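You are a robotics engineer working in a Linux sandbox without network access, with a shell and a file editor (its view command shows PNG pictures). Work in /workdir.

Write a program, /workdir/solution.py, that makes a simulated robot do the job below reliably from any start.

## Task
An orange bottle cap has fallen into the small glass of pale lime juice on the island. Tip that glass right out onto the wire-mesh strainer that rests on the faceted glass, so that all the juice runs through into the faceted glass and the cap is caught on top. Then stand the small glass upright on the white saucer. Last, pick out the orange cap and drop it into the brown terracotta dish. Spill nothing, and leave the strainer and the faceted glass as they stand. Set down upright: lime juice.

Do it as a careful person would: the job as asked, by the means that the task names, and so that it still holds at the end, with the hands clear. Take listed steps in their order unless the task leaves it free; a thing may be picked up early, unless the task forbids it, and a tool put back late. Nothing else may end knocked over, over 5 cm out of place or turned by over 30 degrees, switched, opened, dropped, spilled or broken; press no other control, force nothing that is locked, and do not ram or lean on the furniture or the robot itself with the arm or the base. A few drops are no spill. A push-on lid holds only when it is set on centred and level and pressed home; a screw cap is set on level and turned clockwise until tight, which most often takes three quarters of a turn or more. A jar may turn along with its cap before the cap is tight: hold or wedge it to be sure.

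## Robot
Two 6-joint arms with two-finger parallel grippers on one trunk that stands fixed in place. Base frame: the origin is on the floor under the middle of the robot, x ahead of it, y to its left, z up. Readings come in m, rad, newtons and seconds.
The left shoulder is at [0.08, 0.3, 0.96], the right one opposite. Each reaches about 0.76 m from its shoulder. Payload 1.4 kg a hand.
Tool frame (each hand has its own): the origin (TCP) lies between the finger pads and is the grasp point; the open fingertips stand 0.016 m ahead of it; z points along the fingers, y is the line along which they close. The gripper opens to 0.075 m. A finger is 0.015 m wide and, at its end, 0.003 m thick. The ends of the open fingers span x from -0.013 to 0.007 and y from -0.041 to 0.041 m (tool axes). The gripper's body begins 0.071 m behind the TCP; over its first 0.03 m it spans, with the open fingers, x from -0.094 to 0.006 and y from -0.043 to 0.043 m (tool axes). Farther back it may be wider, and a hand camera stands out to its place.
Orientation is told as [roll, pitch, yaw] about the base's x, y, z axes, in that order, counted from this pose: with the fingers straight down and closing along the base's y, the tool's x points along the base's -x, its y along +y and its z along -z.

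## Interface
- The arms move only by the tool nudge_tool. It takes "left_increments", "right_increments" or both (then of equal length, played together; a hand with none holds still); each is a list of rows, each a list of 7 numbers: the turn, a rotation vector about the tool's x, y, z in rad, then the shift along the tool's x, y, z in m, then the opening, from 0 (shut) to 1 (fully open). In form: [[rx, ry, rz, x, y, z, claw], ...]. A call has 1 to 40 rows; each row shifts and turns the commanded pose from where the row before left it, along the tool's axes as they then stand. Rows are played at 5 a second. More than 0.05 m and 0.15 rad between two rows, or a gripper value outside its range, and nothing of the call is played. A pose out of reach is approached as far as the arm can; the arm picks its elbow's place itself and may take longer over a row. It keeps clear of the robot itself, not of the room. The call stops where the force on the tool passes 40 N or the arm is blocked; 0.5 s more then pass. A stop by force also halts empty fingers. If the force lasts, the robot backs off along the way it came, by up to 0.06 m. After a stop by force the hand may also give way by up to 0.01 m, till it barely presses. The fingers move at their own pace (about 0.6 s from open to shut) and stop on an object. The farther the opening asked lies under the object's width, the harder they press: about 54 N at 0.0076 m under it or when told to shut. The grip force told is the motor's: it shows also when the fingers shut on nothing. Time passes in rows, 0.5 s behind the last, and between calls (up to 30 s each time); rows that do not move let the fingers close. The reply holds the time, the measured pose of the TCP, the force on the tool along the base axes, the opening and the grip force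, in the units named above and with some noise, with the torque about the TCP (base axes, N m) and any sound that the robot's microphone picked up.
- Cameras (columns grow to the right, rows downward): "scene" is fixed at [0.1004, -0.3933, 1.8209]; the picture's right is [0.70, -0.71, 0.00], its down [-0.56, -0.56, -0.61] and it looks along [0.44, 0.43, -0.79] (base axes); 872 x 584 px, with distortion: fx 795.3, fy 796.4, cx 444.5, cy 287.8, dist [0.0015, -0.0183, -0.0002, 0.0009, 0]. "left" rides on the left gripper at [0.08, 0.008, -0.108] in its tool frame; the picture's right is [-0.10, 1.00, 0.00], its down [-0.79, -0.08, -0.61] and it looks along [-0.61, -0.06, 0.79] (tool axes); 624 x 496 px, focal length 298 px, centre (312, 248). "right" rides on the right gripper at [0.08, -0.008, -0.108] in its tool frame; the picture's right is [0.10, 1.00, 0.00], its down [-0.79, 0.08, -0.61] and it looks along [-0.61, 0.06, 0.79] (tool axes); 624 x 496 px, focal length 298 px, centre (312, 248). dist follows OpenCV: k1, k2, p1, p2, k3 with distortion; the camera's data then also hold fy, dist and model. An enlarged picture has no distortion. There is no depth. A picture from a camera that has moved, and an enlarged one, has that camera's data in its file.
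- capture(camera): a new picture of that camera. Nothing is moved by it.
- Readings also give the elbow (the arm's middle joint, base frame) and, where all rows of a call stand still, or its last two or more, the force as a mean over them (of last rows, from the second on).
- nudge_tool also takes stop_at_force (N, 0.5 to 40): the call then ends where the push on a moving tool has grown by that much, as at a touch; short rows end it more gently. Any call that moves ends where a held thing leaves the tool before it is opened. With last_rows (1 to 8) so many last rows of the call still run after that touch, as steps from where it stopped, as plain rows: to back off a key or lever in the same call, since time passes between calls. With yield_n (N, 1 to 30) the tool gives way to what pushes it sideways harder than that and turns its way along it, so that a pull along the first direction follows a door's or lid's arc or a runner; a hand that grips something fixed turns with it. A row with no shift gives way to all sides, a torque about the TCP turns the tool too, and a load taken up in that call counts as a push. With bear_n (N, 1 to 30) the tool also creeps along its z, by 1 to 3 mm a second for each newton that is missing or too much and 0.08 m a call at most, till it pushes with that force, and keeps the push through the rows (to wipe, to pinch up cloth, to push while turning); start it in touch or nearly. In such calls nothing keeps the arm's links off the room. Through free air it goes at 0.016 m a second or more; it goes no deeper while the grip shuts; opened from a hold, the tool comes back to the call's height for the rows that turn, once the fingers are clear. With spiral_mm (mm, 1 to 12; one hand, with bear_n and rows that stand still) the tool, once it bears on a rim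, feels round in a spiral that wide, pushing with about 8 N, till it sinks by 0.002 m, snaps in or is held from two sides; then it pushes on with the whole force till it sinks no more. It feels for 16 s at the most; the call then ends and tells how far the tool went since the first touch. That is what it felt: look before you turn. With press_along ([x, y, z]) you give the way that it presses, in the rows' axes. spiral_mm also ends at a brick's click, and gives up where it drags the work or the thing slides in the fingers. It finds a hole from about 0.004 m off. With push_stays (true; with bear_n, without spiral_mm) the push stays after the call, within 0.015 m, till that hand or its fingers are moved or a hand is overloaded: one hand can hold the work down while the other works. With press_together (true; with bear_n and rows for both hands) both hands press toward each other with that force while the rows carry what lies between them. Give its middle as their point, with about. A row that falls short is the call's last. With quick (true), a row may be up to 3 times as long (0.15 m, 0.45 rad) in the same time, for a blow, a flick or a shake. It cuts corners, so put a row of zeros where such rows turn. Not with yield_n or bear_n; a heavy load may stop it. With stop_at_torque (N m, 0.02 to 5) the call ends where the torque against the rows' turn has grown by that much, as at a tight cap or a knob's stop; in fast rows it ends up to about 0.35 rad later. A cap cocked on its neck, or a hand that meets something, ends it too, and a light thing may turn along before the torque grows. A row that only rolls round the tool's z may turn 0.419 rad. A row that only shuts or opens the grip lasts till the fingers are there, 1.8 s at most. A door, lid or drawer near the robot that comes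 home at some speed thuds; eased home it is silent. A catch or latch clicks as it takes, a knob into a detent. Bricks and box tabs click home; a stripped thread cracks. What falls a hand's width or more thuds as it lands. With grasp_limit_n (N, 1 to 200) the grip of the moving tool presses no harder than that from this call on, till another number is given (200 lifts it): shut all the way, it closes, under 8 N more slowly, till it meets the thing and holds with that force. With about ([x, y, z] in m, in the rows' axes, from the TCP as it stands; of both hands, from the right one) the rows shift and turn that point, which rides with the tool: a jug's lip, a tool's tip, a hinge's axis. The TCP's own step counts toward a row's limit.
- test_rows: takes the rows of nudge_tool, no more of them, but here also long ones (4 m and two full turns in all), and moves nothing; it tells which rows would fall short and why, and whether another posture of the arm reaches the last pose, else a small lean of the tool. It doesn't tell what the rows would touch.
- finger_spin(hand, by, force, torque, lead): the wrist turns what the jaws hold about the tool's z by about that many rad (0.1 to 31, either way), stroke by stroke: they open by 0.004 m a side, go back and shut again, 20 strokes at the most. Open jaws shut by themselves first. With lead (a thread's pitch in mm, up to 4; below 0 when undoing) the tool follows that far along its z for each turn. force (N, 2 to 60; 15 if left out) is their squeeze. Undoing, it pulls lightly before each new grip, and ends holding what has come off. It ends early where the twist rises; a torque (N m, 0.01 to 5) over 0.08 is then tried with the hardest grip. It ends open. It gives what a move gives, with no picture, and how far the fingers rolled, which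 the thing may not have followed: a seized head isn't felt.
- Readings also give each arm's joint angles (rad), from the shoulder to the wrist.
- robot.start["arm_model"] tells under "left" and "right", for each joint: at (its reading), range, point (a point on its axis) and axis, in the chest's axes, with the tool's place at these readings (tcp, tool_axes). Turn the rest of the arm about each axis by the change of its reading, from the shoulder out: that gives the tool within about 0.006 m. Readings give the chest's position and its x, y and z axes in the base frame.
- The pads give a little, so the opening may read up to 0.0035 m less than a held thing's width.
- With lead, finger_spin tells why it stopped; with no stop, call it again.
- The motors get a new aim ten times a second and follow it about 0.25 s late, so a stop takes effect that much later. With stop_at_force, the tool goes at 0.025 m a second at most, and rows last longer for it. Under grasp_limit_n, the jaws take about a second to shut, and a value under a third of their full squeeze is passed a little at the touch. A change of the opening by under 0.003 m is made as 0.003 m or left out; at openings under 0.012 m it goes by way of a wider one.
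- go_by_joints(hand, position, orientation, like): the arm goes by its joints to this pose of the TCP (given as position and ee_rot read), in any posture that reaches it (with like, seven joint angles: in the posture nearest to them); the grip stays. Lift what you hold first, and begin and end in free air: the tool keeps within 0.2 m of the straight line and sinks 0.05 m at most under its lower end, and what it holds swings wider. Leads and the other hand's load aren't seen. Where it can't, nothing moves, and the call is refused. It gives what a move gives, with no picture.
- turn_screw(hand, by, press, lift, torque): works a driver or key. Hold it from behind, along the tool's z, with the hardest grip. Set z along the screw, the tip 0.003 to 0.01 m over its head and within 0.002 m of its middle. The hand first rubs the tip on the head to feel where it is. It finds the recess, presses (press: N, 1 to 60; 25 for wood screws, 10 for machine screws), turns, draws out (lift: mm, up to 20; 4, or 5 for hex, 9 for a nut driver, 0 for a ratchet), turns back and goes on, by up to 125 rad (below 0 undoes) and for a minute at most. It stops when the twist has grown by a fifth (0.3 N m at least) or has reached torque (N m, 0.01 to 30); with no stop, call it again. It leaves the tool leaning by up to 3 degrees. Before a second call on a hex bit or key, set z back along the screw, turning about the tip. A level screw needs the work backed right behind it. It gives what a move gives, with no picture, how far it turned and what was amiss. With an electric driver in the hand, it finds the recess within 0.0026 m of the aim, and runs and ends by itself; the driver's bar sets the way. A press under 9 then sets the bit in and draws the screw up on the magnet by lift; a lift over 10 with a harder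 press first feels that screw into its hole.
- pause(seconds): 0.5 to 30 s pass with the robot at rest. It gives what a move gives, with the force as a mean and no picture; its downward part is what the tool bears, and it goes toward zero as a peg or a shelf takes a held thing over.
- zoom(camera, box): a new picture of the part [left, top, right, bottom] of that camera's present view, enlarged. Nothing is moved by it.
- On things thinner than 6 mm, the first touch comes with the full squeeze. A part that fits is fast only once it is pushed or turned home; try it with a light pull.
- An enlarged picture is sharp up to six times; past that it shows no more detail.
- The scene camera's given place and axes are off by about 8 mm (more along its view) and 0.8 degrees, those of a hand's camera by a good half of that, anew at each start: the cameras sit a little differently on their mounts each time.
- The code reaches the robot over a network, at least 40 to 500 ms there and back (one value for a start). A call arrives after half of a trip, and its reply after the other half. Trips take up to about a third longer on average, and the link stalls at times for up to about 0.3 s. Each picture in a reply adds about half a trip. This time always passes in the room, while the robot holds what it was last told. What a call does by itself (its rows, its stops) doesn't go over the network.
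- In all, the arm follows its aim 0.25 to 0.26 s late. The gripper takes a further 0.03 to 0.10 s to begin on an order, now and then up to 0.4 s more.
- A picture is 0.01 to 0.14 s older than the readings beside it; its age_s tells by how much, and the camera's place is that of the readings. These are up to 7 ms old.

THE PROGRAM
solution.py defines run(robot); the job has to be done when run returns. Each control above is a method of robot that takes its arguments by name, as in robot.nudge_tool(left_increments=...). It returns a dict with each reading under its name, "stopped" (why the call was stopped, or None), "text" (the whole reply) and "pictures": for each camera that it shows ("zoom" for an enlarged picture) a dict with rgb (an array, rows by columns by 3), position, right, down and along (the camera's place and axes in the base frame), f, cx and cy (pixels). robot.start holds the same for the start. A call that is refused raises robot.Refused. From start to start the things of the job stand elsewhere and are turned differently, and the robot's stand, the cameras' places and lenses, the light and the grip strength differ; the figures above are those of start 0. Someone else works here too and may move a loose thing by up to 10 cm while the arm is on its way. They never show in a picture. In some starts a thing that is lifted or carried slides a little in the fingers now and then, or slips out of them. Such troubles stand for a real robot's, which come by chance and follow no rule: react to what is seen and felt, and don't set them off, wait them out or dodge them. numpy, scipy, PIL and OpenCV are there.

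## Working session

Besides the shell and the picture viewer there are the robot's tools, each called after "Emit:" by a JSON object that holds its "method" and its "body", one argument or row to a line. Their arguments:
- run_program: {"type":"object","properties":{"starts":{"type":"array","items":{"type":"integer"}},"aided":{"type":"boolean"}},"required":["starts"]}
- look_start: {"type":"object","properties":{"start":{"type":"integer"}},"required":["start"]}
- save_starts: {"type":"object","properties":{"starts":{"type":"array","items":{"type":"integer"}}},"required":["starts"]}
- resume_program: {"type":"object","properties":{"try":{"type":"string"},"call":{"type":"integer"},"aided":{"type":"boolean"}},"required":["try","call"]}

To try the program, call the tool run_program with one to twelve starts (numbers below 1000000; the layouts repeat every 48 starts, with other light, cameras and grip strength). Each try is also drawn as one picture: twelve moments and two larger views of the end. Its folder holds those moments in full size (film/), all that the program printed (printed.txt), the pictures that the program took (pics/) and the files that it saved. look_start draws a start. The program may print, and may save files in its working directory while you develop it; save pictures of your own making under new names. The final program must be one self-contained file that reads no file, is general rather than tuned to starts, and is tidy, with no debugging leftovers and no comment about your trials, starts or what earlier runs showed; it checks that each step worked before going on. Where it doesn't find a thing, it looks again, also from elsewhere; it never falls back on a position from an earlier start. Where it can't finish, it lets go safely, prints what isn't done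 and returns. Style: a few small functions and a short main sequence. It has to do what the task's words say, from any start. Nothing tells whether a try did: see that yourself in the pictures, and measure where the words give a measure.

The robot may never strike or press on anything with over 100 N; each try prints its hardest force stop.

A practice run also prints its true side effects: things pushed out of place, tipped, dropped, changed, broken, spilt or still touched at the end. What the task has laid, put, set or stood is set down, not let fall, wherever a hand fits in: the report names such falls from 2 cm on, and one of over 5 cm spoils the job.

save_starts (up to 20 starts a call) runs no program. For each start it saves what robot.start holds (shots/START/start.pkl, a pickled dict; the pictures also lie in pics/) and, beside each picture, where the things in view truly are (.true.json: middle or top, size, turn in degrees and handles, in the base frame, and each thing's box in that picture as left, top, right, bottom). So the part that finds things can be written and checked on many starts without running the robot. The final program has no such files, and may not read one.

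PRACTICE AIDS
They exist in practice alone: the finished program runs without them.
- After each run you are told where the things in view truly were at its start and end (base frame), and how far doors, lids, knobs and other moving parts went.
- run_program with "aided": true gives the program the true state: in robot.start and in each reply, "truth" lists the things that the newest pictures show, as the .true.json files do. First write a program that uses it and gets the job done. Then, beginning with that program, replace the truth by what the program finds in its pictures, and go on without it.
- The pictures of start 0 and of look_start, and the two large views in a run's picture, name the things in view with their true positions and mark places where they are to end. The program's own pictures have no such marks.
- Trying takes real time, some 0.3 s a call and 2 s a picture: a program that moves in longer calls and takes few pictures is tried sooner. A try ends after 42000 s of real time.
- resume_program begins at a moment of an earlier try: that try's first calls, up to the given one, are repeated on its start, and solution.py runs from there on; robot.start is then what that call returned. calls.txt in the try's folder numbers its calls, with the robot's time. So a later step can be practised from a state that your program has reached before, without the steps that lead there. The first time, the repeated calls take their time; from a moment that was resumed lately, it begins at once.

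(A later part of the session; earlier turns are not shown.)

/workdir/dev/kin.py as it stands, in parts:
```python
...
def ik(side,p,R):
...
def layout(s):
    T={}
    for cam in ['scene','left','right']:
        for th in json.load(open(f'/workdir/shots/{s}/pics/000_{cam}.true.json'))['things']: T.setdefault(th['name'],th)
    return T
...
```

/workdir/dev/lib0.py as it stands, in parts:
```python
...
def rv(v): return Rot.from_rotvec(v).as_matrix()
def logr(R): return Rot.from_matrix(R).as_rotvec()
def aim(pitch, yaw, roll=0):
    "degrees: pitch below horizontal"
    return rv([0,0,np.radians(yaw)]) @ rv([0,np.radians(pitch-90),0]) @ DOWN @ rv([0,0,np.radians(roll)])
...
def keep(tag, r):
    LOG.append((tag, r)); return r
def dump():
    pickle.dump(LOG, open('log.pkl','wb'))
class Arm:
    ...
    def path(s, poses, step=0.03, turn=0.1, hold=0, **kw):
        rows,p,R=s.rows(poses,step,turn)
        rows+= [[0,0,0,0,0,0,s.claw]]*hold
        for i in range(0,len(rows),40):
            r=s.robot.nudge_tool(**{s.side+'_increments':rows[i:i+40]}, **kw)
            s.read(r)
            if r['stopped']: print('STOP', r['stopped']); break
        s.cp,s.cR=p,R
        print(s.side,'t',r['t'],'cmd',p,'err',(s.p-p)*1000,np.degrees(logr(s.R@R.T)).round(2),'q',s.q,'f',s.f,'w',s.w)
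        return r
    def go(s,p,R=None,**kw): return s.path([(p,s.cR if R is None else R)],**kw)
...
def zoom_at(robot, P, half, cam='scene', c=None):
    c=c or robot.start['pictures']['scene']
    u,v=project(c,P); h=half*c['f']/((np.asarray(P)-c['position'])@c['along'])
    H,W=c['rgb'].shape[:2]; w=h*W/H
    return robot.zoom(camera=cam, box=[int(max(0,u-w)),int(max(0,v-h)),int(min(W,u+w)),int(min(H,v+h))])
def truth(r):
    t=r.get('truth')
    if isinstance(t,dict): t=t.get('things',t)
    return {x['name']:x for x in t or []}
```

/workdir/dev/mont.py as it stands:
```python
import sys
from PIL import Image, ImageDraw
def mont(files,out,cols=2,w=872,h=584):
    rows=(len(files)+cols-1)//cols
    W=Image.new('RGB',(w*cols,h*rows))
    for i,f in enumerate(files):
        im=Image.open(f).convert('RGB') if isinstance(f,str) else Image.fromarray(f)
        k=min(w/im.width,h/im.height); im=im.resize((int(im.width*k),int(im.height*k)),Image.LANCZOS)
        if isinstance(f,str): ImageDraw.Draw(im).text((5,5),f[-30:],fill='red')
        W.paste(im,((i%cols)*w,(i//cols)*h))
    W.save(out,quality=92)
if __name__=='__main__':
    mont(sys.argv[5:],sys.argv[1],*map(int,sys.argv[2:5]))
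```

```bash
cd /workdir/dev; cat > isl.py <<'E'
from kin import *
for s in range(48):
    L=layout(s); G=np.array(L['lime juice glass']['centre'][:2])
    yaw=np.radians(L['lime juice glass']['yaw']+90)
    A=np.array([[np.cos(yaw),np.sin(yaw)],[-np.sin(yaw),np.cos(yaw)]])
    out=[]
    for n,t in L.items():
        if 'island' in n: out.append((''.join(w[0] for w in n.split()),(A@(G-t['centre'][:2])).round(3).tolist()))
    print(s,round(np.degrees(yaw)),out[:3], 'S',(A@(L['salt saucer']['top'][:2]-G)).round(3) if 'salt saucer' in L else None,'F',(A@(L['faceted glass']['centre'][:2]-G)).round(3))
E
python3 isl.py | head -48
```

```text
0 -5 [('tliud', [-0.171, -0.78]), ('rmiud', [0.03, -0.057])] S [0.16  0.077] F [-0.032  0.192]
1 0 [('tliud', [-0.174, -0.779]), ('rmiud', [0.031, -0.057])] S [ 0.179 -0.1  ] F [0.063 0.222]
2 1 [('rmiud', [0.032, -0.056])] S [0.168 0.041] F [0.134 0.205]
3 5 [('rmiud', [0.031, -0.056]), ('tliud', [-0.169, -0.78])] S [0.182 0.089] F [0.013 0.114]
4 -1 [('rmiud', [0.031, -0.056]), ('lmiud', [0.029, -0.345]), ('tliud', [-0.172, -0.779])] S [ 0.146 -0.11 ] F [-0.038  0.243]
5 -5 [] S [ 0.16  -0.062] F [-0.014  0.311]
6 2 [('lmiud', [0.028, -0.344])] S [ 0.173 -0.138] F [-0.027  0.133]
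7 2 [('rmiud', [0.031, -0.056])] S [0.128 0.034] F [0.024 0.251]
8 0 [('rmiud', [0.031, -0.055])] S [0.172 0.013] F [0.074 0.203]
9 0 [('rmiud', [0.032, -0.056])] S [ 0.17  -0.073] F [0.032 0.093]
10 2 [('tliud', [-0.164, -0.781]), ('rmiud', [0.031, -0.056])] S [0.174 0.042] F [-0.036  0.237]
11 0 [('tliud', [-0.162, -0.781]), ('rmiud', [0.031, -0.055]), ('sliud', [-0.162, -0.781])] S [ 0.161 -0.108] F [0.091 0.234]
12 -6 [('riud', [-0.167, 0.381])] S [0.181 0.089] F [-0.024  0.327]
13 2 [('riud', [-0.169, 0.38])] S [ 0.154 -0.106] F [0.062 0.138]
14 2 [('tliud', [-0.163, -0.781]), ('rmiud', [0.032, -0.055])] S [ 0.142 -0.065] F [-0.015  0.256]
15 2 [('lmiud', [0.031, -0.344])] S [ 0.162 -0.092] F [0.016 0.177]
16 7 [('tliud', [-0.172, -0.78]), ('rmiud', [0.03, -0.056])] S [0.175 0.011] F [-0.03   0.144]
17 2 [('rmiud', [0.031, -0.056]), ('tliud', [-0.173, -0.778])] S [ 0.143 -0.107] F [-0.019  0.188]
18 6 [('rmiud', [0.03, -0.056]), ('tliud', [-0.171, -0.779])] S [ 0.155 -0.055] F [-0.027  0.249]
19 2 [('rmiud', [0.03, -0.056])] S [0.146 0.016] F [-0.021  0.344]
20 -2 [('rmiud', [0.032, -0.056])] S [ 0.164 -0.078] F [0.052 0.14 ]
21 0 [] S [ 0.18  -0.031] F [0.02 0.15]
22 -4 [] S [0.181 0.079] F [0.076 0.228]
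23 -1 [('riud', [-0.166, 0.381])] S [0.182 0.049] F [-0.027  0.311]
24 1 [('lmiud', [0.028, -0.345])] S [0.148 0.018] F [0.124 0.219]
25 -6 [('lmiud', [0.029, -0.344])] S [ 0.17 -0.05] F [-0.018  0.131]
26 0 [('riud', [-0.165, 0.382]), ('lmiud', [0.028, -0.344])] S [ 0.159 -0.137] F [0.085 0.265]
27 3 [('lmiud', [0.032, -0.343]), ('rmiud', [0.031, -0.056])] S [ 0.156 -0.072] F [-0.033  0.299]
28 3 [('riud', [-0.167, 0.38]), ('lmiud', [0.031, -0.344]), ('rmiud', [0.031, -0.056])] S [ 0.126 -0.133] F [0.105 0.164]
29 -6 [('rmiud', [0.031, -0.056])] S [0.166 0.031] F [-0.021  0.348]
30 1 [('tliud', [-0.167, -0.78]), ('rmiud', [0.031, -0.056]), ('sliud', [-0.167, -0.78])] S [ 0.175 -0.023] F [-0.046  0.286]
31 5 [('tliud', [-0.168, -0.779]), ('rmiud', [0.031, -0.056]), ('lmiud', [0.031, -0.344])] S [0.167 0.04 ] F [-0.022  0.183]
32 -3 [('rmiud', [0.032, -0.055])] S [0.132 0.099] F [-0.053  0.2  ]
33 -6 [('tliud', [-0.172, -0.779]), ('rmiud', [0.031, -0.056])] S [ 0.145 -0.029] F [0.109 0.145]
34 0 [('rmiud', [0.031, -0.056]), ('lmiud', [0.03, -0.344])] S [0.145 0.078] F [-0.034  0.195]
35 2 [('tliud', [-0.171, -0.778])] S [ 0.147 -0.065] F [0.092 0.138]
36 -6 [] S [0.181 0.053] F [-0.009  0.171]
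37 4 [('tliud', [-0.171, -0.779]), ('rmiud', [0.031, -0.056])] S [0.132 0.027] F [0.067 0.252]
38 -3 [('rmiud', [0.032, -0.055]), ('lmiud', [0.033, -0.344]), ('riud', [-0.169, 0.379])] S [ 0.149 -0.122] F [0.  0.3]
39 3 [('rmiud', [0.031, -0.056])] S [ 0.182 -0.019] F [0.096 0.212]
40 -4 [('riud', [-0.167, 0.38]), ('lmiud', [0.031, -0.344])] S [ 0.133 -0.067] F [0.026 0.213]
41 2 [('rmiud', [0.032, -0.055]), ('tliud', [-0.165, -0.78])] S [ 0.146 -0.098] F [0.088 0.223]
42 0 [('lmiud', [0.033, -0.344])] S [ 0.143 -0.073] F [-0.031  0.285]
43 1 [('rmiud', [0.031, -0.056]), ('riud', [-0.167, 0.38])] S [ 0.155 -0.112] F [0.128 0.206]
44 -38 [('riud', [-0.166, 0.381])] S [ 0.166 -0.126] F [0.007 0.231]
45 3 [('rmiud', [0.031, -0.056]), ('tliud', [-0.166, -0.78])] S [ 0.181 -0.056] F [0.043 0.178]
46 4 [('rmiud', [0.032, -0.055]), ('lmiud', [0.034, -0.343]), ('tliud', [-0.162, -0.781])] S [ 0.158 -0.051] F [-0.032  0.184]
47 -6 [('riud', [-0.168, 0.38]), ('tliud', [-0.166, -0.781])] S [ 0.154 -0.06 ] F [0.054 0.152]
```

```bash
cd /workdir; cat > dev/e2.py <<'E'
def settle(a,P,R,n=2,**kw):
    for i in range(n):
        a.go(a.cp+0.8*(P-a.p), rv(0.8*logr(R@a.R.T))@a.cR,**kw)
def show(r,names=('lime juice glass','bottle cap','tea strainer')):
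    T=truth(r)
    for n in names:
        if n in T: print('    ',n,T[n]['centre'],T[n]['yaw'],T[n]['tilt'])
def run(robot):
    T=truth(robot.start); keep('start',robot.start)
    G=np.array(T['lime juice glass']['centre']); z0=T['lime juice glass']['foot_top_z'][0]; F=np.array(T['faceted glass']['centre'])
    a=Arm(robot,'right')
    a.path([([0.28,-0.3,0.95],aim(85,0)),([0.33,-0.3,1.1],aim(60,0))])
    g=np.array([G[0],G[1],z0+0.038])
    R=aim(45,0)
    for d in (0.15,0.08,0.04,0.0):
        P=g-d*R[:,2]; a.go(P,R,step=0.015); settle(a,P,R,1)
        keep('hand',robot.capture(camera='right'))
    keep('zoom',zoom_at(robot,g,0.12))
    R=aim(5,0); a.go(g,R,turn=0.06); settle(a,g,R)
    keep('zoom',zoom_at(robot,g,0.12)); keep('hand',robot.capture(camera='right'))
    a.claw=0; r=a.go(a.cp,hold=3,grasp_limit_n=40); print(r['text']); show(r)
    r=a.path([(g+[-0.01,0,0.03],aim(10,0)),(g+[-0.02,0,0.15],aim(30,0))],step=0.01,turn=0.05); show(r)
    show(keep('hand',robot.capture(camera='right')))
    show(keep('zoom',zoom_at(robot,a.p,0.12)))
    Rg=aim(5,0); ax=Rg.T@[0,0,1]; rim=ax*0.034
    def pose(roll,h):
        R=aim(45,55,roll); A=R@ax; dn=np.array([0,0,-1.])+A*A[2]; dn/=np.linalg.norm(dn)
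        hz=np.array([A[0],A[1],0]); hz/=np.linalg.norm(hz)
        L=np.array([F[0],F[1],z0+0.093+h])-0.01*hz
        print('tilt',np.degrees(np.arccos(A[2])))
        return L-dn*0.027-R@rim,R
    r=a.path([pose(30,0.1)],step=0.015,turn=0.05); show(r)
    for roll,h in [(50,0.055),(60,0.045),(70,0.04),(80,0.035),(90,0.03),(100,0.025),(110,0.025),(120,0.025),(130,0.025),(140,0.025),(150,0.025)]:
        r=keep('pose',a.path([pose(roll,h)],step=0.01,turn=0.03,hold=4)); print([l for l in r['text'].split('\n') if not l.startswith(('left','right_','chest','t:'))]); show(r)
        r=keep('zoom',zoom_at(robot,F+[0,0,0.06],0.1)); show(r)
        keep('hand',robot.capture(camera='right'))
    dump()
E
cat dev/lib0.py dev/e2.py > solution.py
```

```text
(no output)
```

Emit:
{"method": "run_program", "body": {
  "starts": [11],
  "aided": true
}}

```text
start 11: the program ran to its end; ended at 63 s after 57 calls; force stops 0; side effects: lime glass tipped; lime glass is still touched; something was spilt; picture: runs/005_start11/film.png
truly, at the start (base frame, m): lime juice glass middle [0.463, -0.283, 0.958], turned -90.0 degrees; faceted glass middle [0.554, -0.049, 0.967], turned 162.0 degrees; salt saucer top [0.624, -0.391, 0.928], turned 66.0 degrees; bottle cap middle [0.463, -0.283, 0.939], turned -90.0 degrees; terracotta dish middle [0.606, 0.182, 0.941], turned -78.0 degrees; saucer middle [0.624, -0.391, 0.932], turned 66.0 degrees; tea strainer middle [0.563, -0.096, 1.013], turned 102.0 degrees; top left island unit drawer middle [0.625, 0.498, 0.784], slid to 0.0 (shut 0.0, open 0.475); right middle island unit door middle [0.432, -0.228, 0.514], turned to 0.0 degrees (shut 0.0, open 108.0); second left island unit drawer middle [0.625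, 0.498, 0.64], slid to 0.0 (shut 0.0, open 0.475)
truly, at the end (base frame, m): lime juice glass middle [0.549, -0.005, 1.08], turned 170.0 degrees; faceted glass middle [0.554, -0.049, 0.967], turned 162.0 degrees; salt saucer top [0.624, -0.391, 0.928], turned 66.0 degrees; bottle cap middle [0.558, -0.051, 0.995], turned 174.0 degrees; terracotta dish middle [0.606, 0.182, 0.941], turned -78.0 degrees; tea strainer middle [0.564, -0.097, 1.013], turned 101.0 degrees; top left island unit drawer middle [0.625, 0.498, 0.784], slid to 0.0 (shut 0.0, open 0.475); shaker cap middle [0.87, -0.248, 1.007], turned -90.0 degrees; saucer middle [0.624, -0.391, 0.932], turned 66.0 degrees; shaker strainer top middle [0.87, -0.248, 0.959], turned -90.0 degrees; shaker tin middle [0.983, 0.008, 1.005], turned -90.0 degrees; second left island unit drawer middle [0.625, 0.498, 0.64], slid to 0.0 (shut 0.0, open 0.475)
truly, parts that move: top left island unit drawer slides from 0 (shut) to 475 (open) mm: 0 at the start, 0 to 0 on the way, 0 at the end; right middle island unit door turns from 0 (shut) to 108 (open) degrees: 0 at the start, 0 to 0 on the way, 0 at the end; second left island unit drawer slides from 0 (shut) to 475 (open) mm: 0 at the start, 0 to 0 on the way, 0 at the end
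cap [0.511, 0.017, 1.066] -159.0 112
     tea strainer [0.563, -0.096, 1.013] 102.0 14
     lime juice glass [0.518, 0.006, 1.072] -151.0 100
     bottle cap [0.511, 0.017, 1.066] -159.0 112
     tea strainer [0.563, -0.096, 1.013] 102.0 14
tilt 106.89265879939664
right t 53.6 cmd [ 0.537  -0.0188  1.0757] err [-2.0857 -0.2278 -5.6147] [-0.95  0.59  0.12] q [0.339 0.579 0.    1.023 0.876 1.155 1.616] f [1.8 0.  0. ] w 0.058
["right joints allow a turn about the tool's z of: [0.349, -1.047]"]
     lime juice glass [0.526, 0.005, 1.076] -164.0 107
     bottle cap [0.558, -0.051, 0.995] 174.0 180
     tea strainer [0.564, -0.097, 1.013] 101.0 14
     lime juice glass [0.526, 0.005, 1.076] -164.0 107
     bottle cap [0.558, -0.051, 0.995] 174.0 180
     tea strainer [0.564, -0.097, 1.013] 101.0 14
tilt 113.0267892213027
right t 56.7 cmd [ 0.543  -0.0203  1.0781] err [-1.0793 -0.5854 -8.0482] [-1.12  0.71  0.12] q [0.332 0.579 0.    1.037 0.869 1.152 1.78 ] f [ 0.6  0.9 -0.6] w 0.058
["right joints allow a turn about the tool's z of: [0.175, -1.047]"]
     lime juice glass [0.535, 0.004, 1.078] -175.0 114
     bottle cap [0.558, -0.051, 0.995] 174.0 180
     tea strainer [0.564, -0.097, 1.013] 101.0 14
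     lime juice glass [0.535, 0.004, 1.078] -175.0 114
     bottle cap [0.558, -0.051, 0.995] 174.0 180
     tea strainer [0.564, -0.097, 1.013] 101.0 14
tilt 118.55391860113379
right t 59.8 cmd [ 0.5485 -0.0226  1.08  ] err [  0.3147   0.7112 -10.7674] [-1.08  1.34 -0.2 ] q [0.33  0.578 0.    1.056 0.859 1.152 1.963] f [3.9 0.9 1.3] w 0.058
["right joints allow a turn about the tool's z of: [0.0, -1.047]"]
     lime juice glass [0.545, 0.002, 1.079] 175.0 120
     bottle cap [0.558, -0.051, 0.995] 174.0 180
     tea strainer [0.564, -0.097, 1.013] 101.0 14
     lime juice glass [0.545, 0.002, 1.079] 175.0 120
     bottle cap [0.558, -0.051, 0.995] 174.0 180
     tea strainer [0.564, -0.097, 1.013] 101.0 14
tilt 123.25825798816754
right t 62.9 cmd [ 0.5534 -0.0254  1.0812] err [ -1.6569  -3.9151 -11.4237] [-2.88 -0.55  3.31] q [0.314 0.574 0.    1.061 0.873 1.138 2.046] f [-4.  -0.7 -3.1] w 0.058
["right joints allow a turn about the tool's z of: [0.0, -0.873]"]
     lime juice glass [0.549, -0.005, 1.08] 170.0 123
     bottle cap [0.558, -0.051, 0.995] 174.0 180
     tea strainer [0.564, -0.097, 1.013] 101.0 14
     lime juice glass [0.549, -0.005, 1.08] 170.0 123
     bottle cap [0.558, -0.051, 0.995] 174.0 180
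     tea strainer [0.564, -0.097, 1.013] 101.0 14
```

```bash
cd /workdir; d=$(ls -d runs/*/ | tail -1); grep -v '^left\|^chest' $d/printed.txt | cut -c1-190
```

```text
right t 2.6 cmd [ 0.33 -0.3   1.1 ] err [1.7 0.4 0.4] [ 0.1  -0.2  -0.17] q [ 0.    -0.218  0.     1.567  1.265  1.569  0.002] f [1.4 0.  1.9] w 0.0749
right t 4.1 cmd [ 0.3569 -0.283   1.0661] err [1.166 0.7   2.234] [0.08 0.08 0.6 ] q [ 0.079 -0.401  0.     1.944  0.815  1.618  0.049] f [ 3.  -0.2  4. ] w 0.0749
right t 5.0 cmd [ 0.356  -0.2836  1.0643] err [1.1988 0.56   0.9212] [0.07 0.26 0.31] q [ 0.08  -0.405  0.     1.958  0.808  1.63   0.059] f [ 2.1 -0.5  4.2] w 0.0749
right t 6.9 cmd [ 0.4064 -0.283   1.0166] err [0.1685 0.6    4.1315] [-0.   -0.32 -0.17] q [ 0.07  -0.248  0.     2.04   0.56   1.623  0.051] f [0.1 0.8 1.8] w 0.0749
right t 7.7 cmd [ 0.4063 -0.2835  1.0133] err [-0.0966  0.18    3.3366] [-0.2  -0.29 -0.05] q [ 0.066 -0.246  0.     2.051  0.553  1.62   0.044] f [-1.   0.   0.8] w 0.0749
right t 9.2 cmd [ 0.4347 -0.283   0.9883] err [-1.0157  0.9     3.6157] [-0.2  -0.03  0.08] q [ 0.065 -0.134  0.     2.058  0.433  1.618  0.042] f [-0.2  0.4  2.3] w 0.0749
right t 10.0 cmd [ 0.4355 -0.2837  0.9854] err [-0.5283  0.32    4.5083] [-0.04 -0.12 -0.04] q [ 0.056 -0.129  0.     2.063  0.421  1.611  0.042] f [-0.4  1.   1.6] w 0.0749
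right t 11.4 cmd [ 0.463 -0.283  0.96 ] err [-2.7  0.1  1.7] [ 0.16  0.42 -0.13] q [ 0.052 -0.005  0.     2.058  0.312  1.607  0.042] f [-3.9  1.1 -0.9] w 0.0749
right t 12.3 cmd [ 0.4652 -0.2831  0.9586] err [-1.26  0.28  3.36] [-0.03  0.02  0.02] q [0.054 0.    0.    2.058 0.295 1.609 0.035] f [-1.6  0.1 -0.8] w 0.0749
right t 15.7 cmd [ 0.463 -0.283  0.96 ] err [2.  0.5 2.3] [0.36 0.08 0.16] q [ 0.068 -0.03   0.     2.735 -1.045  1.634  0.012] f [ 2.9 -1.1  1.3] w 0.0749
right t 16.6 cmd [ 0.4614 -0.2834  0.9582] err [1.5  0.4  2.24] [0.4  0.03 0.29] q [ 0.066 -0.028  0.     2.745 -1.059  1.632  0.007] f [0.1 0.4 2.8] w 0.0749
right t 17.4 cmd [ 0.4615 -0.2834  0.9578] err [2.22 0.2  2.46] [ 0.32 -0.16  0.09] q [ 0.072 -0.021  0.     2.745 -1.072  1.646  0.005] f [ 1.9 -1.5  2.5] w 0.0749
right t 19.9 cmd [ 0.4615 -0.2834  0.9578] err [2.52 0.2  2.16] [ 0.07 -0.46  0.22] q [ 0.073 -0.014  0.     2.747 -1.084  1.648  0.   ] f [ 2.2 -0.5  0.1] w 0.058
t: 19.9
right_position: [0.464, -0.2832, 0.96]
right_ee_rot: [-0.068, -1.492, 0.067]
right_force: [2.2, -0.5, 0.1]
right_mean force: [1.54, -0.48, 0.88]
right_moment: [-0.01, 0.01, 0.01]
right_width: 0.058
right_grip_force: 35.2
right_joint angles: [0.073, -0.014, 0.0, 2.747, -1.084, 1.648, 0.0]
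right_elbow: [0.076, -0.2991, 1.224]
right joints allow a turn about the tool's z of: [1.92, -1.92]
     lime juice glass [0.463, -0.283, 0.958] -90.0 0
     bottle cap [0.463, -0.283, 0.939] -90.0 0
     tea strainer [0.563, -0.096, 1.013] 102.0 14
right t 23.9 cmd [ 0.443 -0.283  1.11 ] err [-3.2  0.2 -9.9] [-0.22  1.67  0.34] q [ 0.066 -0.264  0.     1.88   0.508  1.623  0.028] f [-3.   0.9 -5.3] w 0.058
     lime juice glass [0.434, -0.281, 1.092] -89.0 27
     bottle cap [0.431, -0.281, 1.075] -89.0 19
     tea strainer [0.563, -0.096, 1.013] 102.0 14
     lime juice glass [0.434, -0.281, 1.092] -89.0 27
     bottle cap [0.431, -0.281, 1.075] -89.0 19
     tea strainer [0.563, -0.096, 1.013] 102.0 14
     lime juice glass [0.434, -0.281, 1.092] -89.0 27
     bottle cap [0.431, -0.281, 1.075] -89.0 19
     tea strainer [0.563, -0.096, 1.013] 102.0 14
tilt 47.803866929058536
right t 28.4 cmd [ 0.502  -0.0608  1.1122] err [-2.4914 -0.6291 -0.5661] [-0.82  0.13 -0.14] q [0.363 0.66  0.    0.534 1.267 1.175 0.07 ] f [4.9 0.9 3. ] w 0.058
     lime juice glass [0.493, -0.058, 1.098] -57.0 48
     bottle cap [0.484, -0.06, 1.085] -53.0 37
     tea strainer [0.563, -0.096, 1.013] 102.0 14
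tilt 59.041418022882134
right t 32.2 cmd [ 0.5015 -0.0417  1.0757] err [ -0.0529  -2.8555 -13.7633] [-1.35  1.81 -0.02] q [0.365 0.571 0.    0.922 1.    1.171 0.419] f [6.6 2.1 1.1] w 0.058
["right joints allow a turn about the tool's z of: [1.571, -2.443]"]
     lime juice glass [0.487, -0.033, 1.052] -74.0 60
     bottle cap [0.476, -0.032, 1.04] -71.0 53
     tea strainer [0.563, -0.096, 1.013] 102.0 14
     lime juice glass [0.487, -0.033, 1.052] -74.0 60
     bottle cap [0.476, -0.032, 1.04] -71.0 53
     tea strainer [0.563, -0.096, 1.013] 102.0 14
tilt 65.5539377160869
right t 35.2 cmd [ 0.504  -0.0343  1.0705] err [ -1.0916  -2.9048 -10.309 ] [-1.24  1.29  0.15] q [0.365 0.565 0.    0.956 0.96  1.171 0.59 ] f [ 1.3 -0.4  0.1] w 0.058
["right joints allow a turn about the tool's z of: [1.396, -2.618]"]
     lime juice glass [0.489, -0.024, 1.053] -84.0 66
     bottle cap [0.478, -0.021, 1.039] -95.0 78
     tea strainer [0.563, -0.096, 1.013] 102.0 14
     lime juice glass [0.489, -0.024, 1.053] -84.0 66
     bottle cap [0.478, -0.021, 1.039] -95.0 78
     tea strainer [0.563, -0.096, 1.013] 102.0 14
tilt 72.3889998569623
right t 38.3 cmd [ 0.5079 -0.0283  1.0704] err [-2.5537 -2.4977 -5.8478] [-1.    0.88 -0.02] q [0.365 0.565 0.    0.962 0.946 1.173 0.768] f [-0.3  0.  -1. ] w 0.058
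["right joints allow a turn about the tool's z of: [1.222, -2.967]"]
     lime juice glass [0.491, -0.015, 1.059] -95.0 72
     bottle cap [0.48, -0.01, 1.047] -107.0 84
     tea strainer [0.563, -0.096, 1.013] 102.0 14
     lime juice glass [0.491, -0.015, 1.059] -95.0 72
     bottle cap [0.48, -0.01, 1.047] -107.0 84
     tea strainer [0.563, -0.096, 1.013] 102.0 14
tilt 79.4001384161076
right t 41.4 cmd [ 0.5127 -0.0237  1.0703] err [-2.6261 -2.153  -3.085 ] [-1.12  0.4   0.13] q [0.361 0.571 0.    0.965 0.932 1.171 0.934] f [0.6 0.2 0.5] w 0.058
["right joints allow a turn about the tool's z of: [1.047, -3.142]"]
     lime juice glass [0.495, -0.006, 1.064] -108.0 79
     bottle cap [0.484, 0.001, 1.053] -121.0 91
     tea strainer [0.563, -0.096, 1.013] 102.0 14
     lime juice glass [0.495, -0.006, 1.064] -108.0 79
     bottle cap [0.484, 0.001, 1.053] -121.0 91
     tea strainer [0.563, -0.096, 1.013] 102.0 14
tilt 86.4667128053692
right t 44.4 cmd [ 0.5183 -0.0206  1.0699] err [-2.5334 -0.8112 -4.4533] [-0.88  0.48  0.16] q [0.356 0.576 0.    0.986 0.908 1.166 1.107] f [0.5 0.1 0.3] w 0.058
["right joints allow a turn about the tool's z of: [0.873, -3.316]"]
     lime juice glass [0.502, 0.0, 1.065] -122.0 86
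     bottle cap [0.49, 0.009, 1.056] -135.0 98
     tea strainer [0.563, -0.096, 1.013] 102.0 14
     lime juice glass [0.502, 0.0, 1.065] -122.0 86
     bottle cap [0.49, 0.009, 1.056] -135.0 98
     tea strainer [0.563, -0.096, 1.013] 102.0 14
tilt 93.47954202340043
right t 47.5 cmd [ 0.5244 -0.0188  1.069 ] err [-2.8156 -0.8314 -3.4138] [-1.14  0.41  0.24] q [0.351 0.578 0.    1.004 0.894 1.166 1.272] f [-5.3 -1.2 -3. ] w 0.058
["right joints allow a turn about the tool's z of: [0.698, -3.491]"]
     lime juice glass [0.509, 0.003, 1.067] -137.0 93
     bottle cap [0.501, 0.012, 1.059] -146.0 105
     tea strainer [0.563, -0.096, 1.013] 102.0 14
     lime juice glass [0.509, 0.003, 1.067] -137.0 93
     bottle cap [0.501, 0.012, 1.059] -146.0 105
     tea strainer [0.563, -0.096, 1.013] 102.0 14
tilt 100.32875961242053
right t 50.5 cmd [ 0.5307 -0.0182  1.0727] err [-1.8171  0.0024 -4.9585] [-0.99  0.35 -0.08] q [0.347 0.581 0.    1.012 0.88  1.162 1.449] f [ 1.3  1.1 -0.6] w 0.058
["right joints allow a turn about the tool's z of: [0.524, -3.491]"]
     lime juice glass [0.518, 0.006, 1.072] -151.0 100
     bottle cap [0.511, 0.017, 1.066] -159.0 112
     tea strainer [0.563, -0.096, 1.013] 102.0 14
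     lime juice glass [0.518, 0.006, 1.072] -151.0 100
     bottle cap [0.511, 0.017, 1.066] -159.0 112
     tea strainer [0.563, -0.096, 1.013] 102.0 14
tilt 106.89265879939664
right t 53.6 cmd [ 0.537  -0.0188  1.0757] err [-2.0857 -0.2278 -5.6147] [-0.95  0.59  0.12] q [0.339 0.579 0.    1.023 0.876 1.155 1.616] f [1.8 0.  0. ] w 0.058
["right joints allow a turn about the tool's z of: [0.349, -1.047]"]
     lime juice glass [0.526, 0.005, 1.076] -164.0 107
     bottle cap [0.558, -0.051, 0.995] 174.0 180
     tea strainer [0.564, -0.097, 1.013] 101.0 14
     lime juice glass [0.526, 0.005, 1.076] -164.0 107
     bottle cap [0.558, -0.051, 0.995] 174.0 180
     tea strainer [0.564, -0.097, 1.013] 101.0 14
tilt 113.0267892213027
right t 56.7 cmd [ 0.543  -0.0203  1.0781] err [-1.0793 -0.5854 -8.0482] [-1.12  0.71  0.12] q [0.332 0.579 0.    1.037 0.869 1.152 1.78 ] f [ 0.6  0.9 -0.6] w 0.058
["right joints allow a turn about the tool's z of: [0.175, -1.047]"]
     lime juice glass [0.535, 0.004, 1.078] -175.0 114
     bottle cap [0.558, -0.051, 0.995] 174.0 180
     tea strainer [0.564, -0.097, 1.013] 101.0 14
     lime juice glass [0.535, 0.004, 1.078] -175.0 114
     bottle cap [0.558, -0.051, 0.995] 174.0 180
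     tea strainer [0.564, -0.097, 1.013] 101.0 14
tilt 118.55391860113379
right t 59.8 cmd [ 0.5485 -0.0226  1.08  ] err [  0.3147   0.7112 -10.7674] [-1.08  1.34 -0.2 ] q [0.33  0.578 0.    1.056 0.859 1.152 1.963] f [3.9 0.9 1.3] w 0.058
["right joints allow a turn about the tool's z of: [0.0, -1.047]"]
     lime juice glass [0.545, 0.002, 1.079] 175.0 120
     bottle cap [0.558, -0.051, 0.995] 174.0 180
     tea strainer [0.564, -0.097, 1.013] 101.0 14
     lime juice glass [0.545, 0.002, 1.079] 175.0 120
     bottle cap [0.558, -0.051, 0.995] 174.0 180
     tea strainer [0.564, -0.097, 1.013] 101.0 14
tilt 123.25825798816754
right t 62.9 cmd [ 0.5534 -0.0254  1.0812] err [ -1.6569  -3.9151 -11.4237] [-2.88 -0.55  3.31] q [0.314 0.574 0.    1.061 0.873 1.138 2.046] f [-4.  -0.7 -3.1] w 0.058
["right joints allow a turn about the tool's z of: [0.0, -0.873]"]
     lime juice glass [0.549, -0.005, 1.08] 170.0 123
     bottle cap [0.558, -0.051, 0.995] 174.0 180
     tea strainer [0.564, -0.097, 1.013] 101.0 14
     lime juice glass [0.549, -0.005, 1.08] 170.0 123
     bottle cap [0.558, -0.051, 0.995] 174.0 180
     tea strainer [0.564, -0.097, 1.013] 101.0 14
```

```bash
cd /workdir/runs/005_start11/pics; python3 /workdir/dev/mont.py /workdir/dev/a.jpg 3 620 415 $(ls *zoom.png | head -12)
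```

```text
(no output)
```

View /workdir/dev/a.jpg

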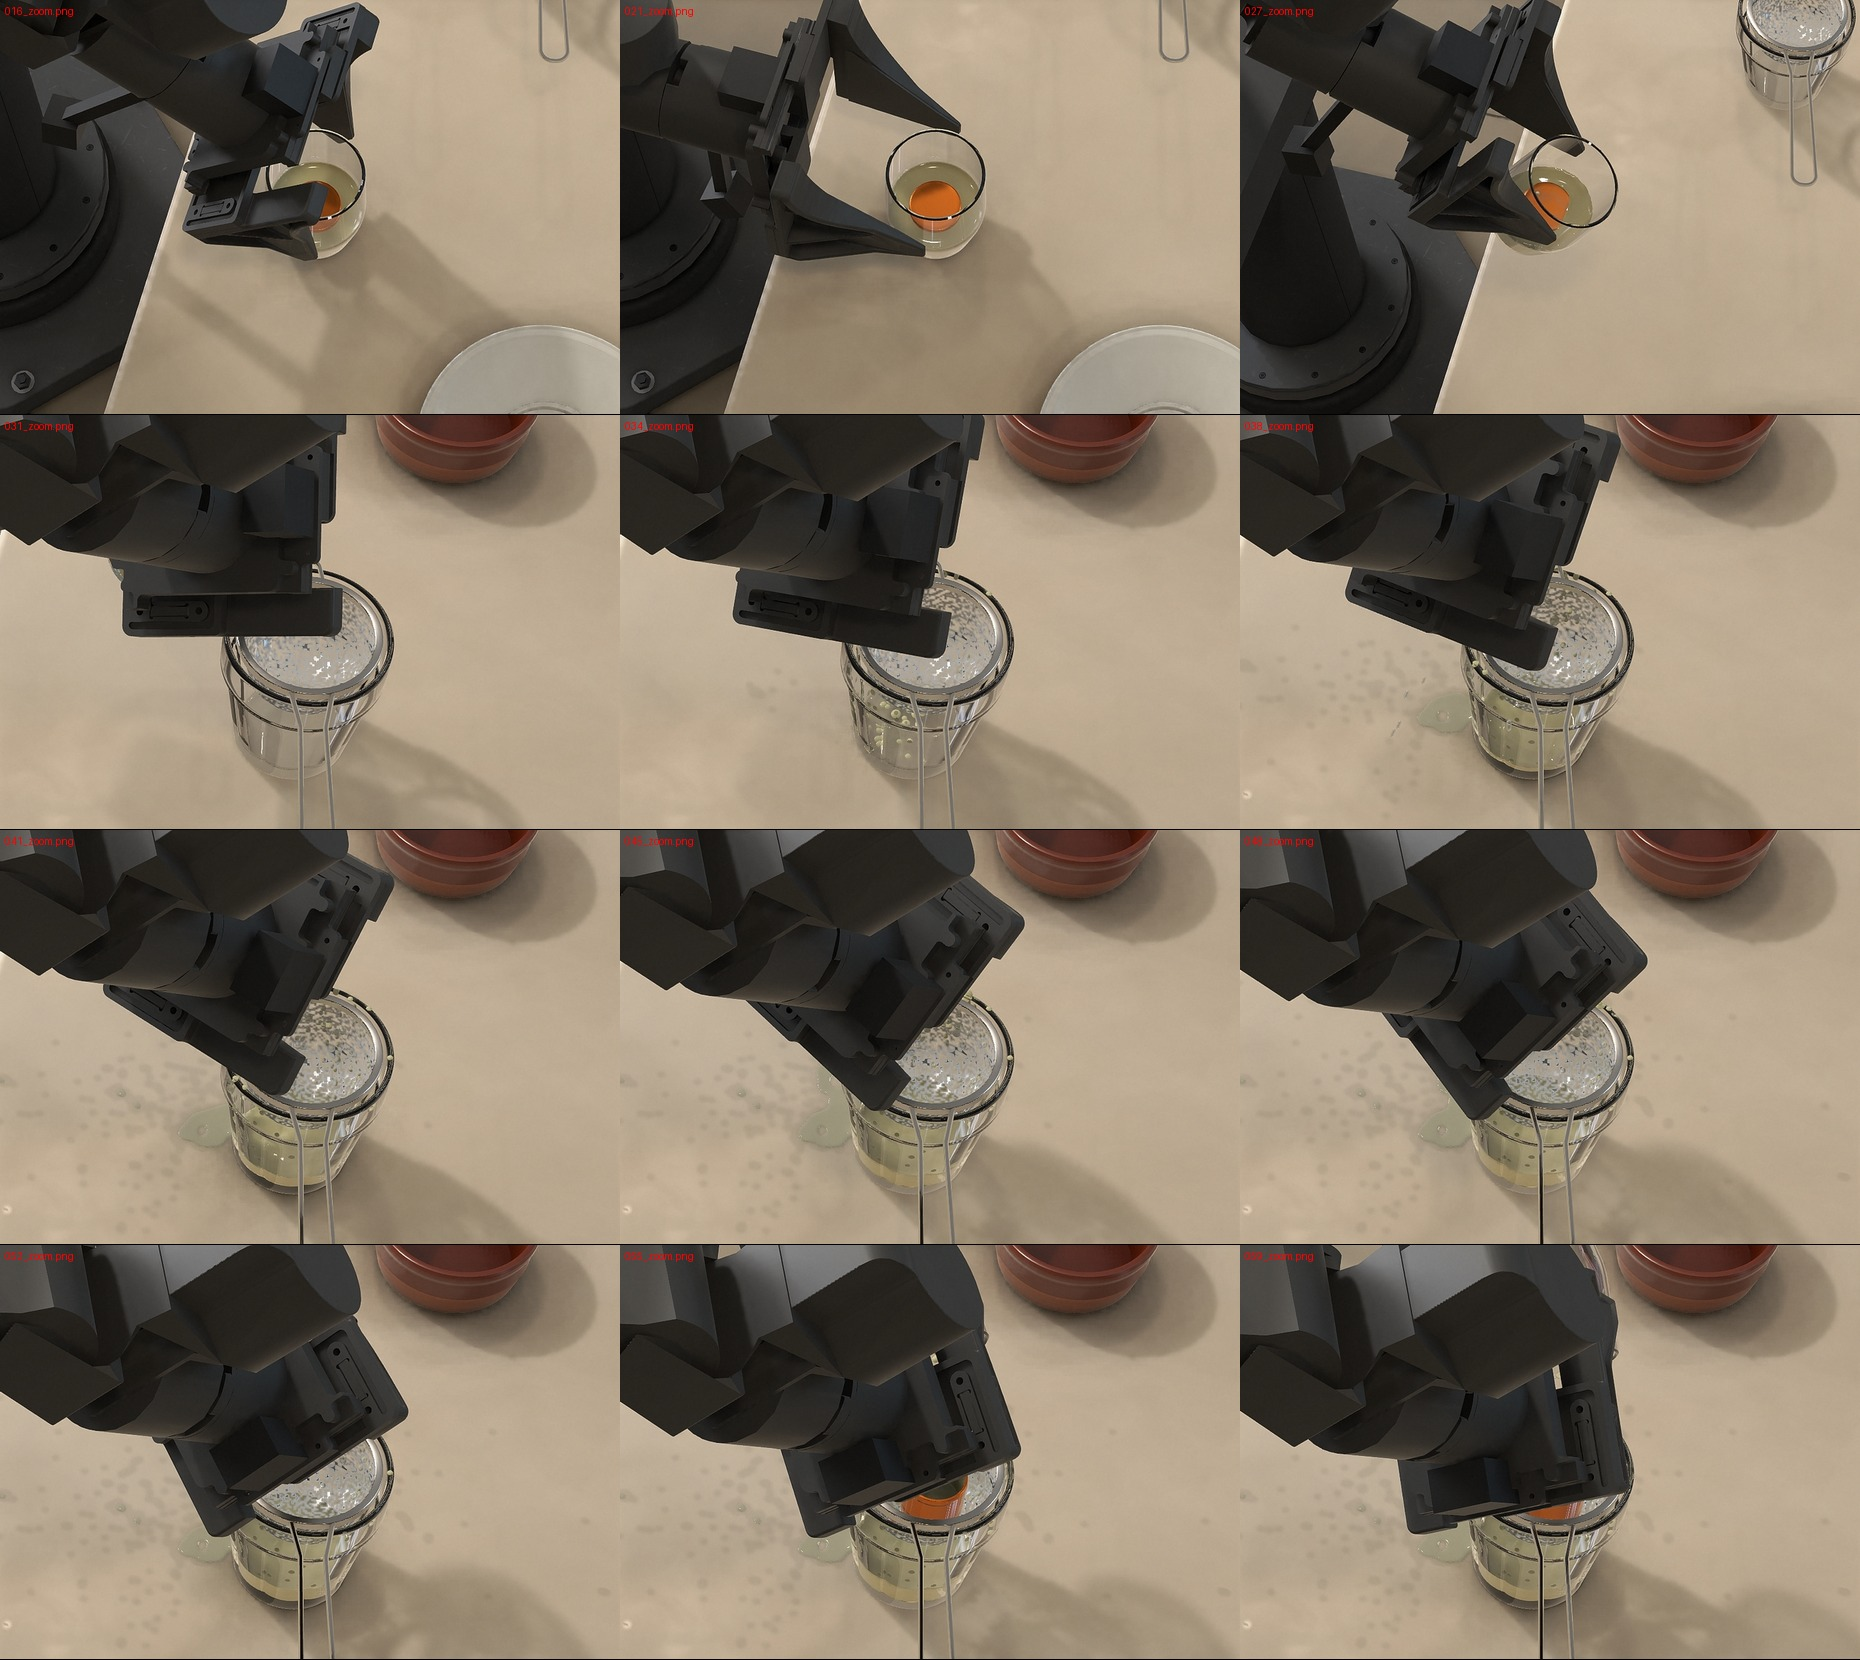

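```bash
cd /workdir/runs/005_start11/pics; python3 /workdir/dev/mont.py /workdir/dev/a.jpg 3 624 496 $(ls *right.png | sed -n '2p;3p;5p;6p;7p;8p;10p;13p;17p')
```

```text
(no output)
```

View /workdir/dev/a.jpg

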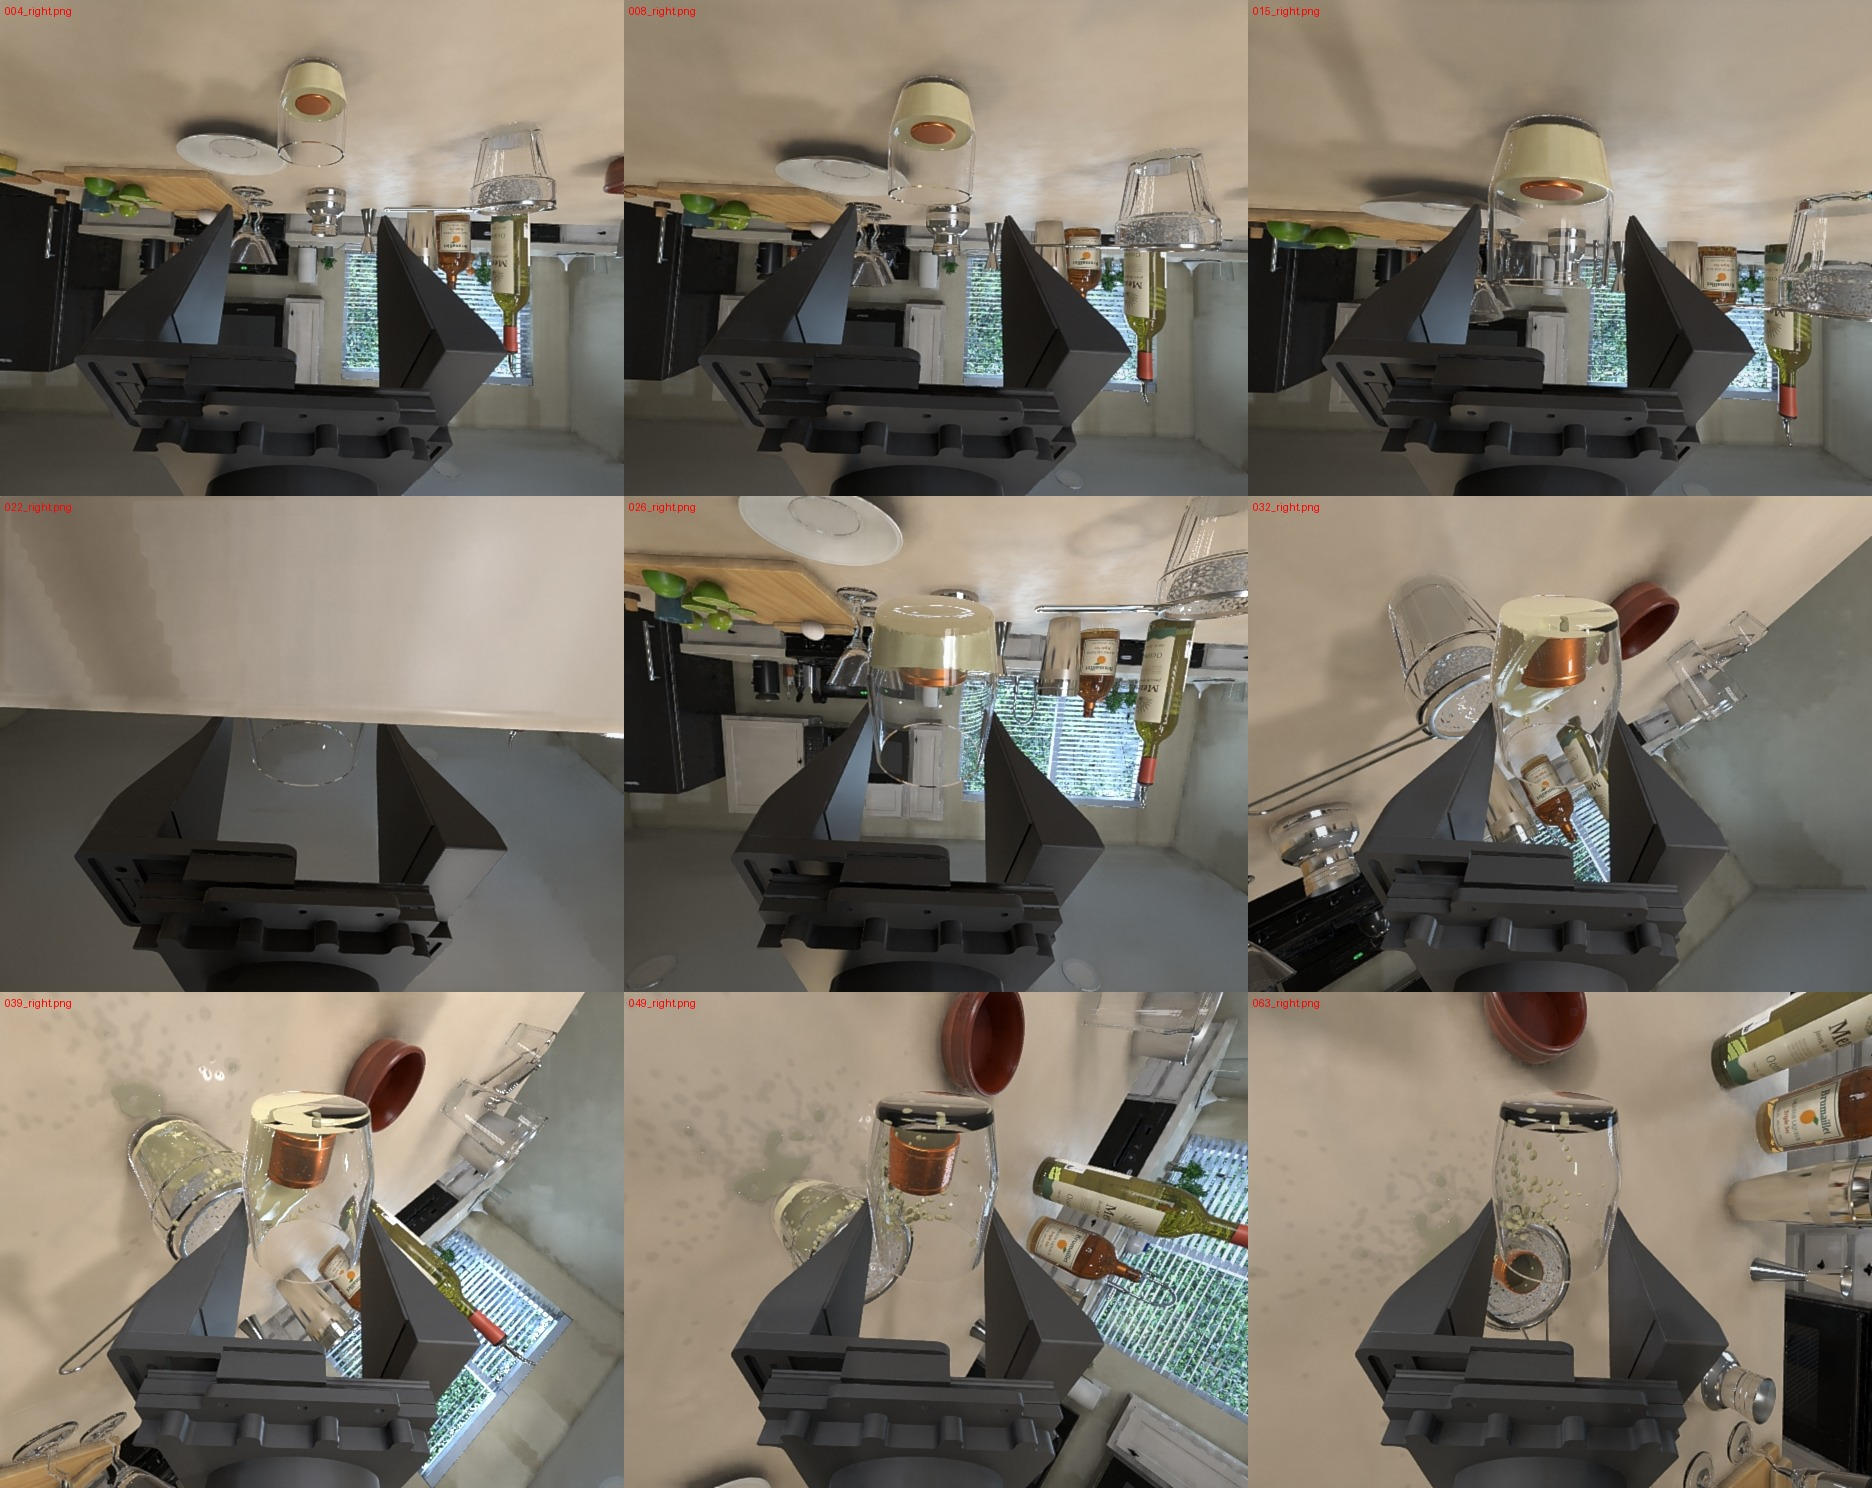

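```bash
cd /workdir; sed -i "s/^        print(s.side,'t'/        if VERB: print(s.side,'t'/; s/^LOG=\[\]/LOG=[]; VERB=False/" dev/lib0.py
sed -n '/^UP, FORE/,/^def layout/p' dev/kin.py | sed '$d' > dev/kin0.py
cat > dev/e3.py <<'E'
def settle(a,P,R,n=2,**kw):
    for i in range(n):
        r=a.go(a.cp+0.8*(P-a.p), rv(0.8*logr(R@a.R.T))@a.cR,**kw)
    return r
def okp(p,R):
    q,sl=ik('right',p,R)[:2]
    return sl>0.006 and abs(q[3])<1.38 and abs(q[4])<1.3 and abs(q[5])<1.98 and q[2]<2.9
def run(robot):
    T=truth(robot.start); keep('start',robot.start)
    G=np.array(T['lime juice glass']['centre']); z0=T['lime juice glass']['foot_top_z'][0]; F=np.array(T['faceted glass']['centre'])
    gl=lambda r: np.array(truth(r)['lime juice glass']['centre'])
    a=Arm(robot,'right')
    a.path([([0.28,-0.3,0.95],aim(85,0)),([0.33,-0.3,1.1],aim(60,0))])
    g=np.array([G[0]+0.005,G[1],z0+0.048])
    Rg=R=aim(33,0)
    a.go(g-0.1*R[:,2],R); G=gl(a.last); g[:2]=G[:2]+[0.005,0]
    a.go(g,R,step=0.015); settle(a,g,R,1)
    a.claw=0; r=keep('grasp',a.go(a.cp,hold=3)); Rg=a.R.copy(); gp=a.p.copy(); G=gl(r)
    r=keep('pose',a.path([(g+[0,0,0.15],R)],step=0.01,turn=0.05))
    keep('hand',robot.capture(camera='right'))
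    ax=Rg.T@[0,0,1]; cen=Rg.T@(G-gp)
    az=np.degrees(np.arctan2(F[1]+0.3,F[0]-0.06))
    def pose(roll,h):
        R=aim(30,az+45,roll); A=R@ax; dn=np.array([0,0,-1.])+A*A[2]; dn/=np.linalg.norm(dn)
        hz=np.array([A[0],A[1],0]); hz/=np.linalg.norm(hz)
        L=np.array([F[0],F[1],z0+0.093+h])-0.006*hz
        c=L-dn*0.027-A*0.036
        return c-R@cen,R,c
    off=np.zeros(3)
    for roll,h in [(20,0.1),(45,0.07),(55,0.05),(65,0.04),(75,0.035),(85,0.03),(95,0.025),(105,0.02),(115,0.02),(125,0.02),(135,0.02),(145,0.02),(155,0.02),(165,0.02)]:
        p,R,c=pose(roll,h)
        if not okp(p+off,R): print('no',roll); continue
        r=keep('pose',a.path([(p+off,R)],step=0.01,turn=0.04))
        e=c-gl(r); off+=0.7*e
        t=truth(r); print(roll,t['lime juice glass']['tilt'],(e*1000).round(),t.get('bottle cap',{}).get('centre'),r['stopped'])
    keep('hand',robot.capture(camera='right'))
    a.go(a.cp+[-0.06,-0.05,0.05]); 
    a.path([(a.cp,aim(30,az+45,80)),([0.42,-0.25,1.17],aim(30,0,0))])
    keep('zoom',zoom_at(robot,F,0.1)); keep('hand',robot.capture(camera='right'))
    rng=np.random.default_rng(1); n=0
    while n<45:
        p=np.array([rng.uniform(0.36,0.66),rng.uniform(-0.36,0.05),rng.uniform(1.15,1.25)]); R=aim(rng.uniform(0,65),rng.uniform(-40,70),rng.uniform(-130,130))
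        w=logr(a.cR.T@R)
        if np.linalg.norm(w)>1.6 or not all(okp(a.cp+(p-a.cp)*u,a.cR@rv(w*u)) for u in np.linspace(0,1,12)): continue
        r=keep('pose',a.go(p,R,step=0.04,turn=0.13)); n+=1
        if a.w<0.03: print('lost'); break
    dump()
E
cat dev/lib0.py dev/kin0.py dev/e3.py > solution.py
```

```text
(no output)
```

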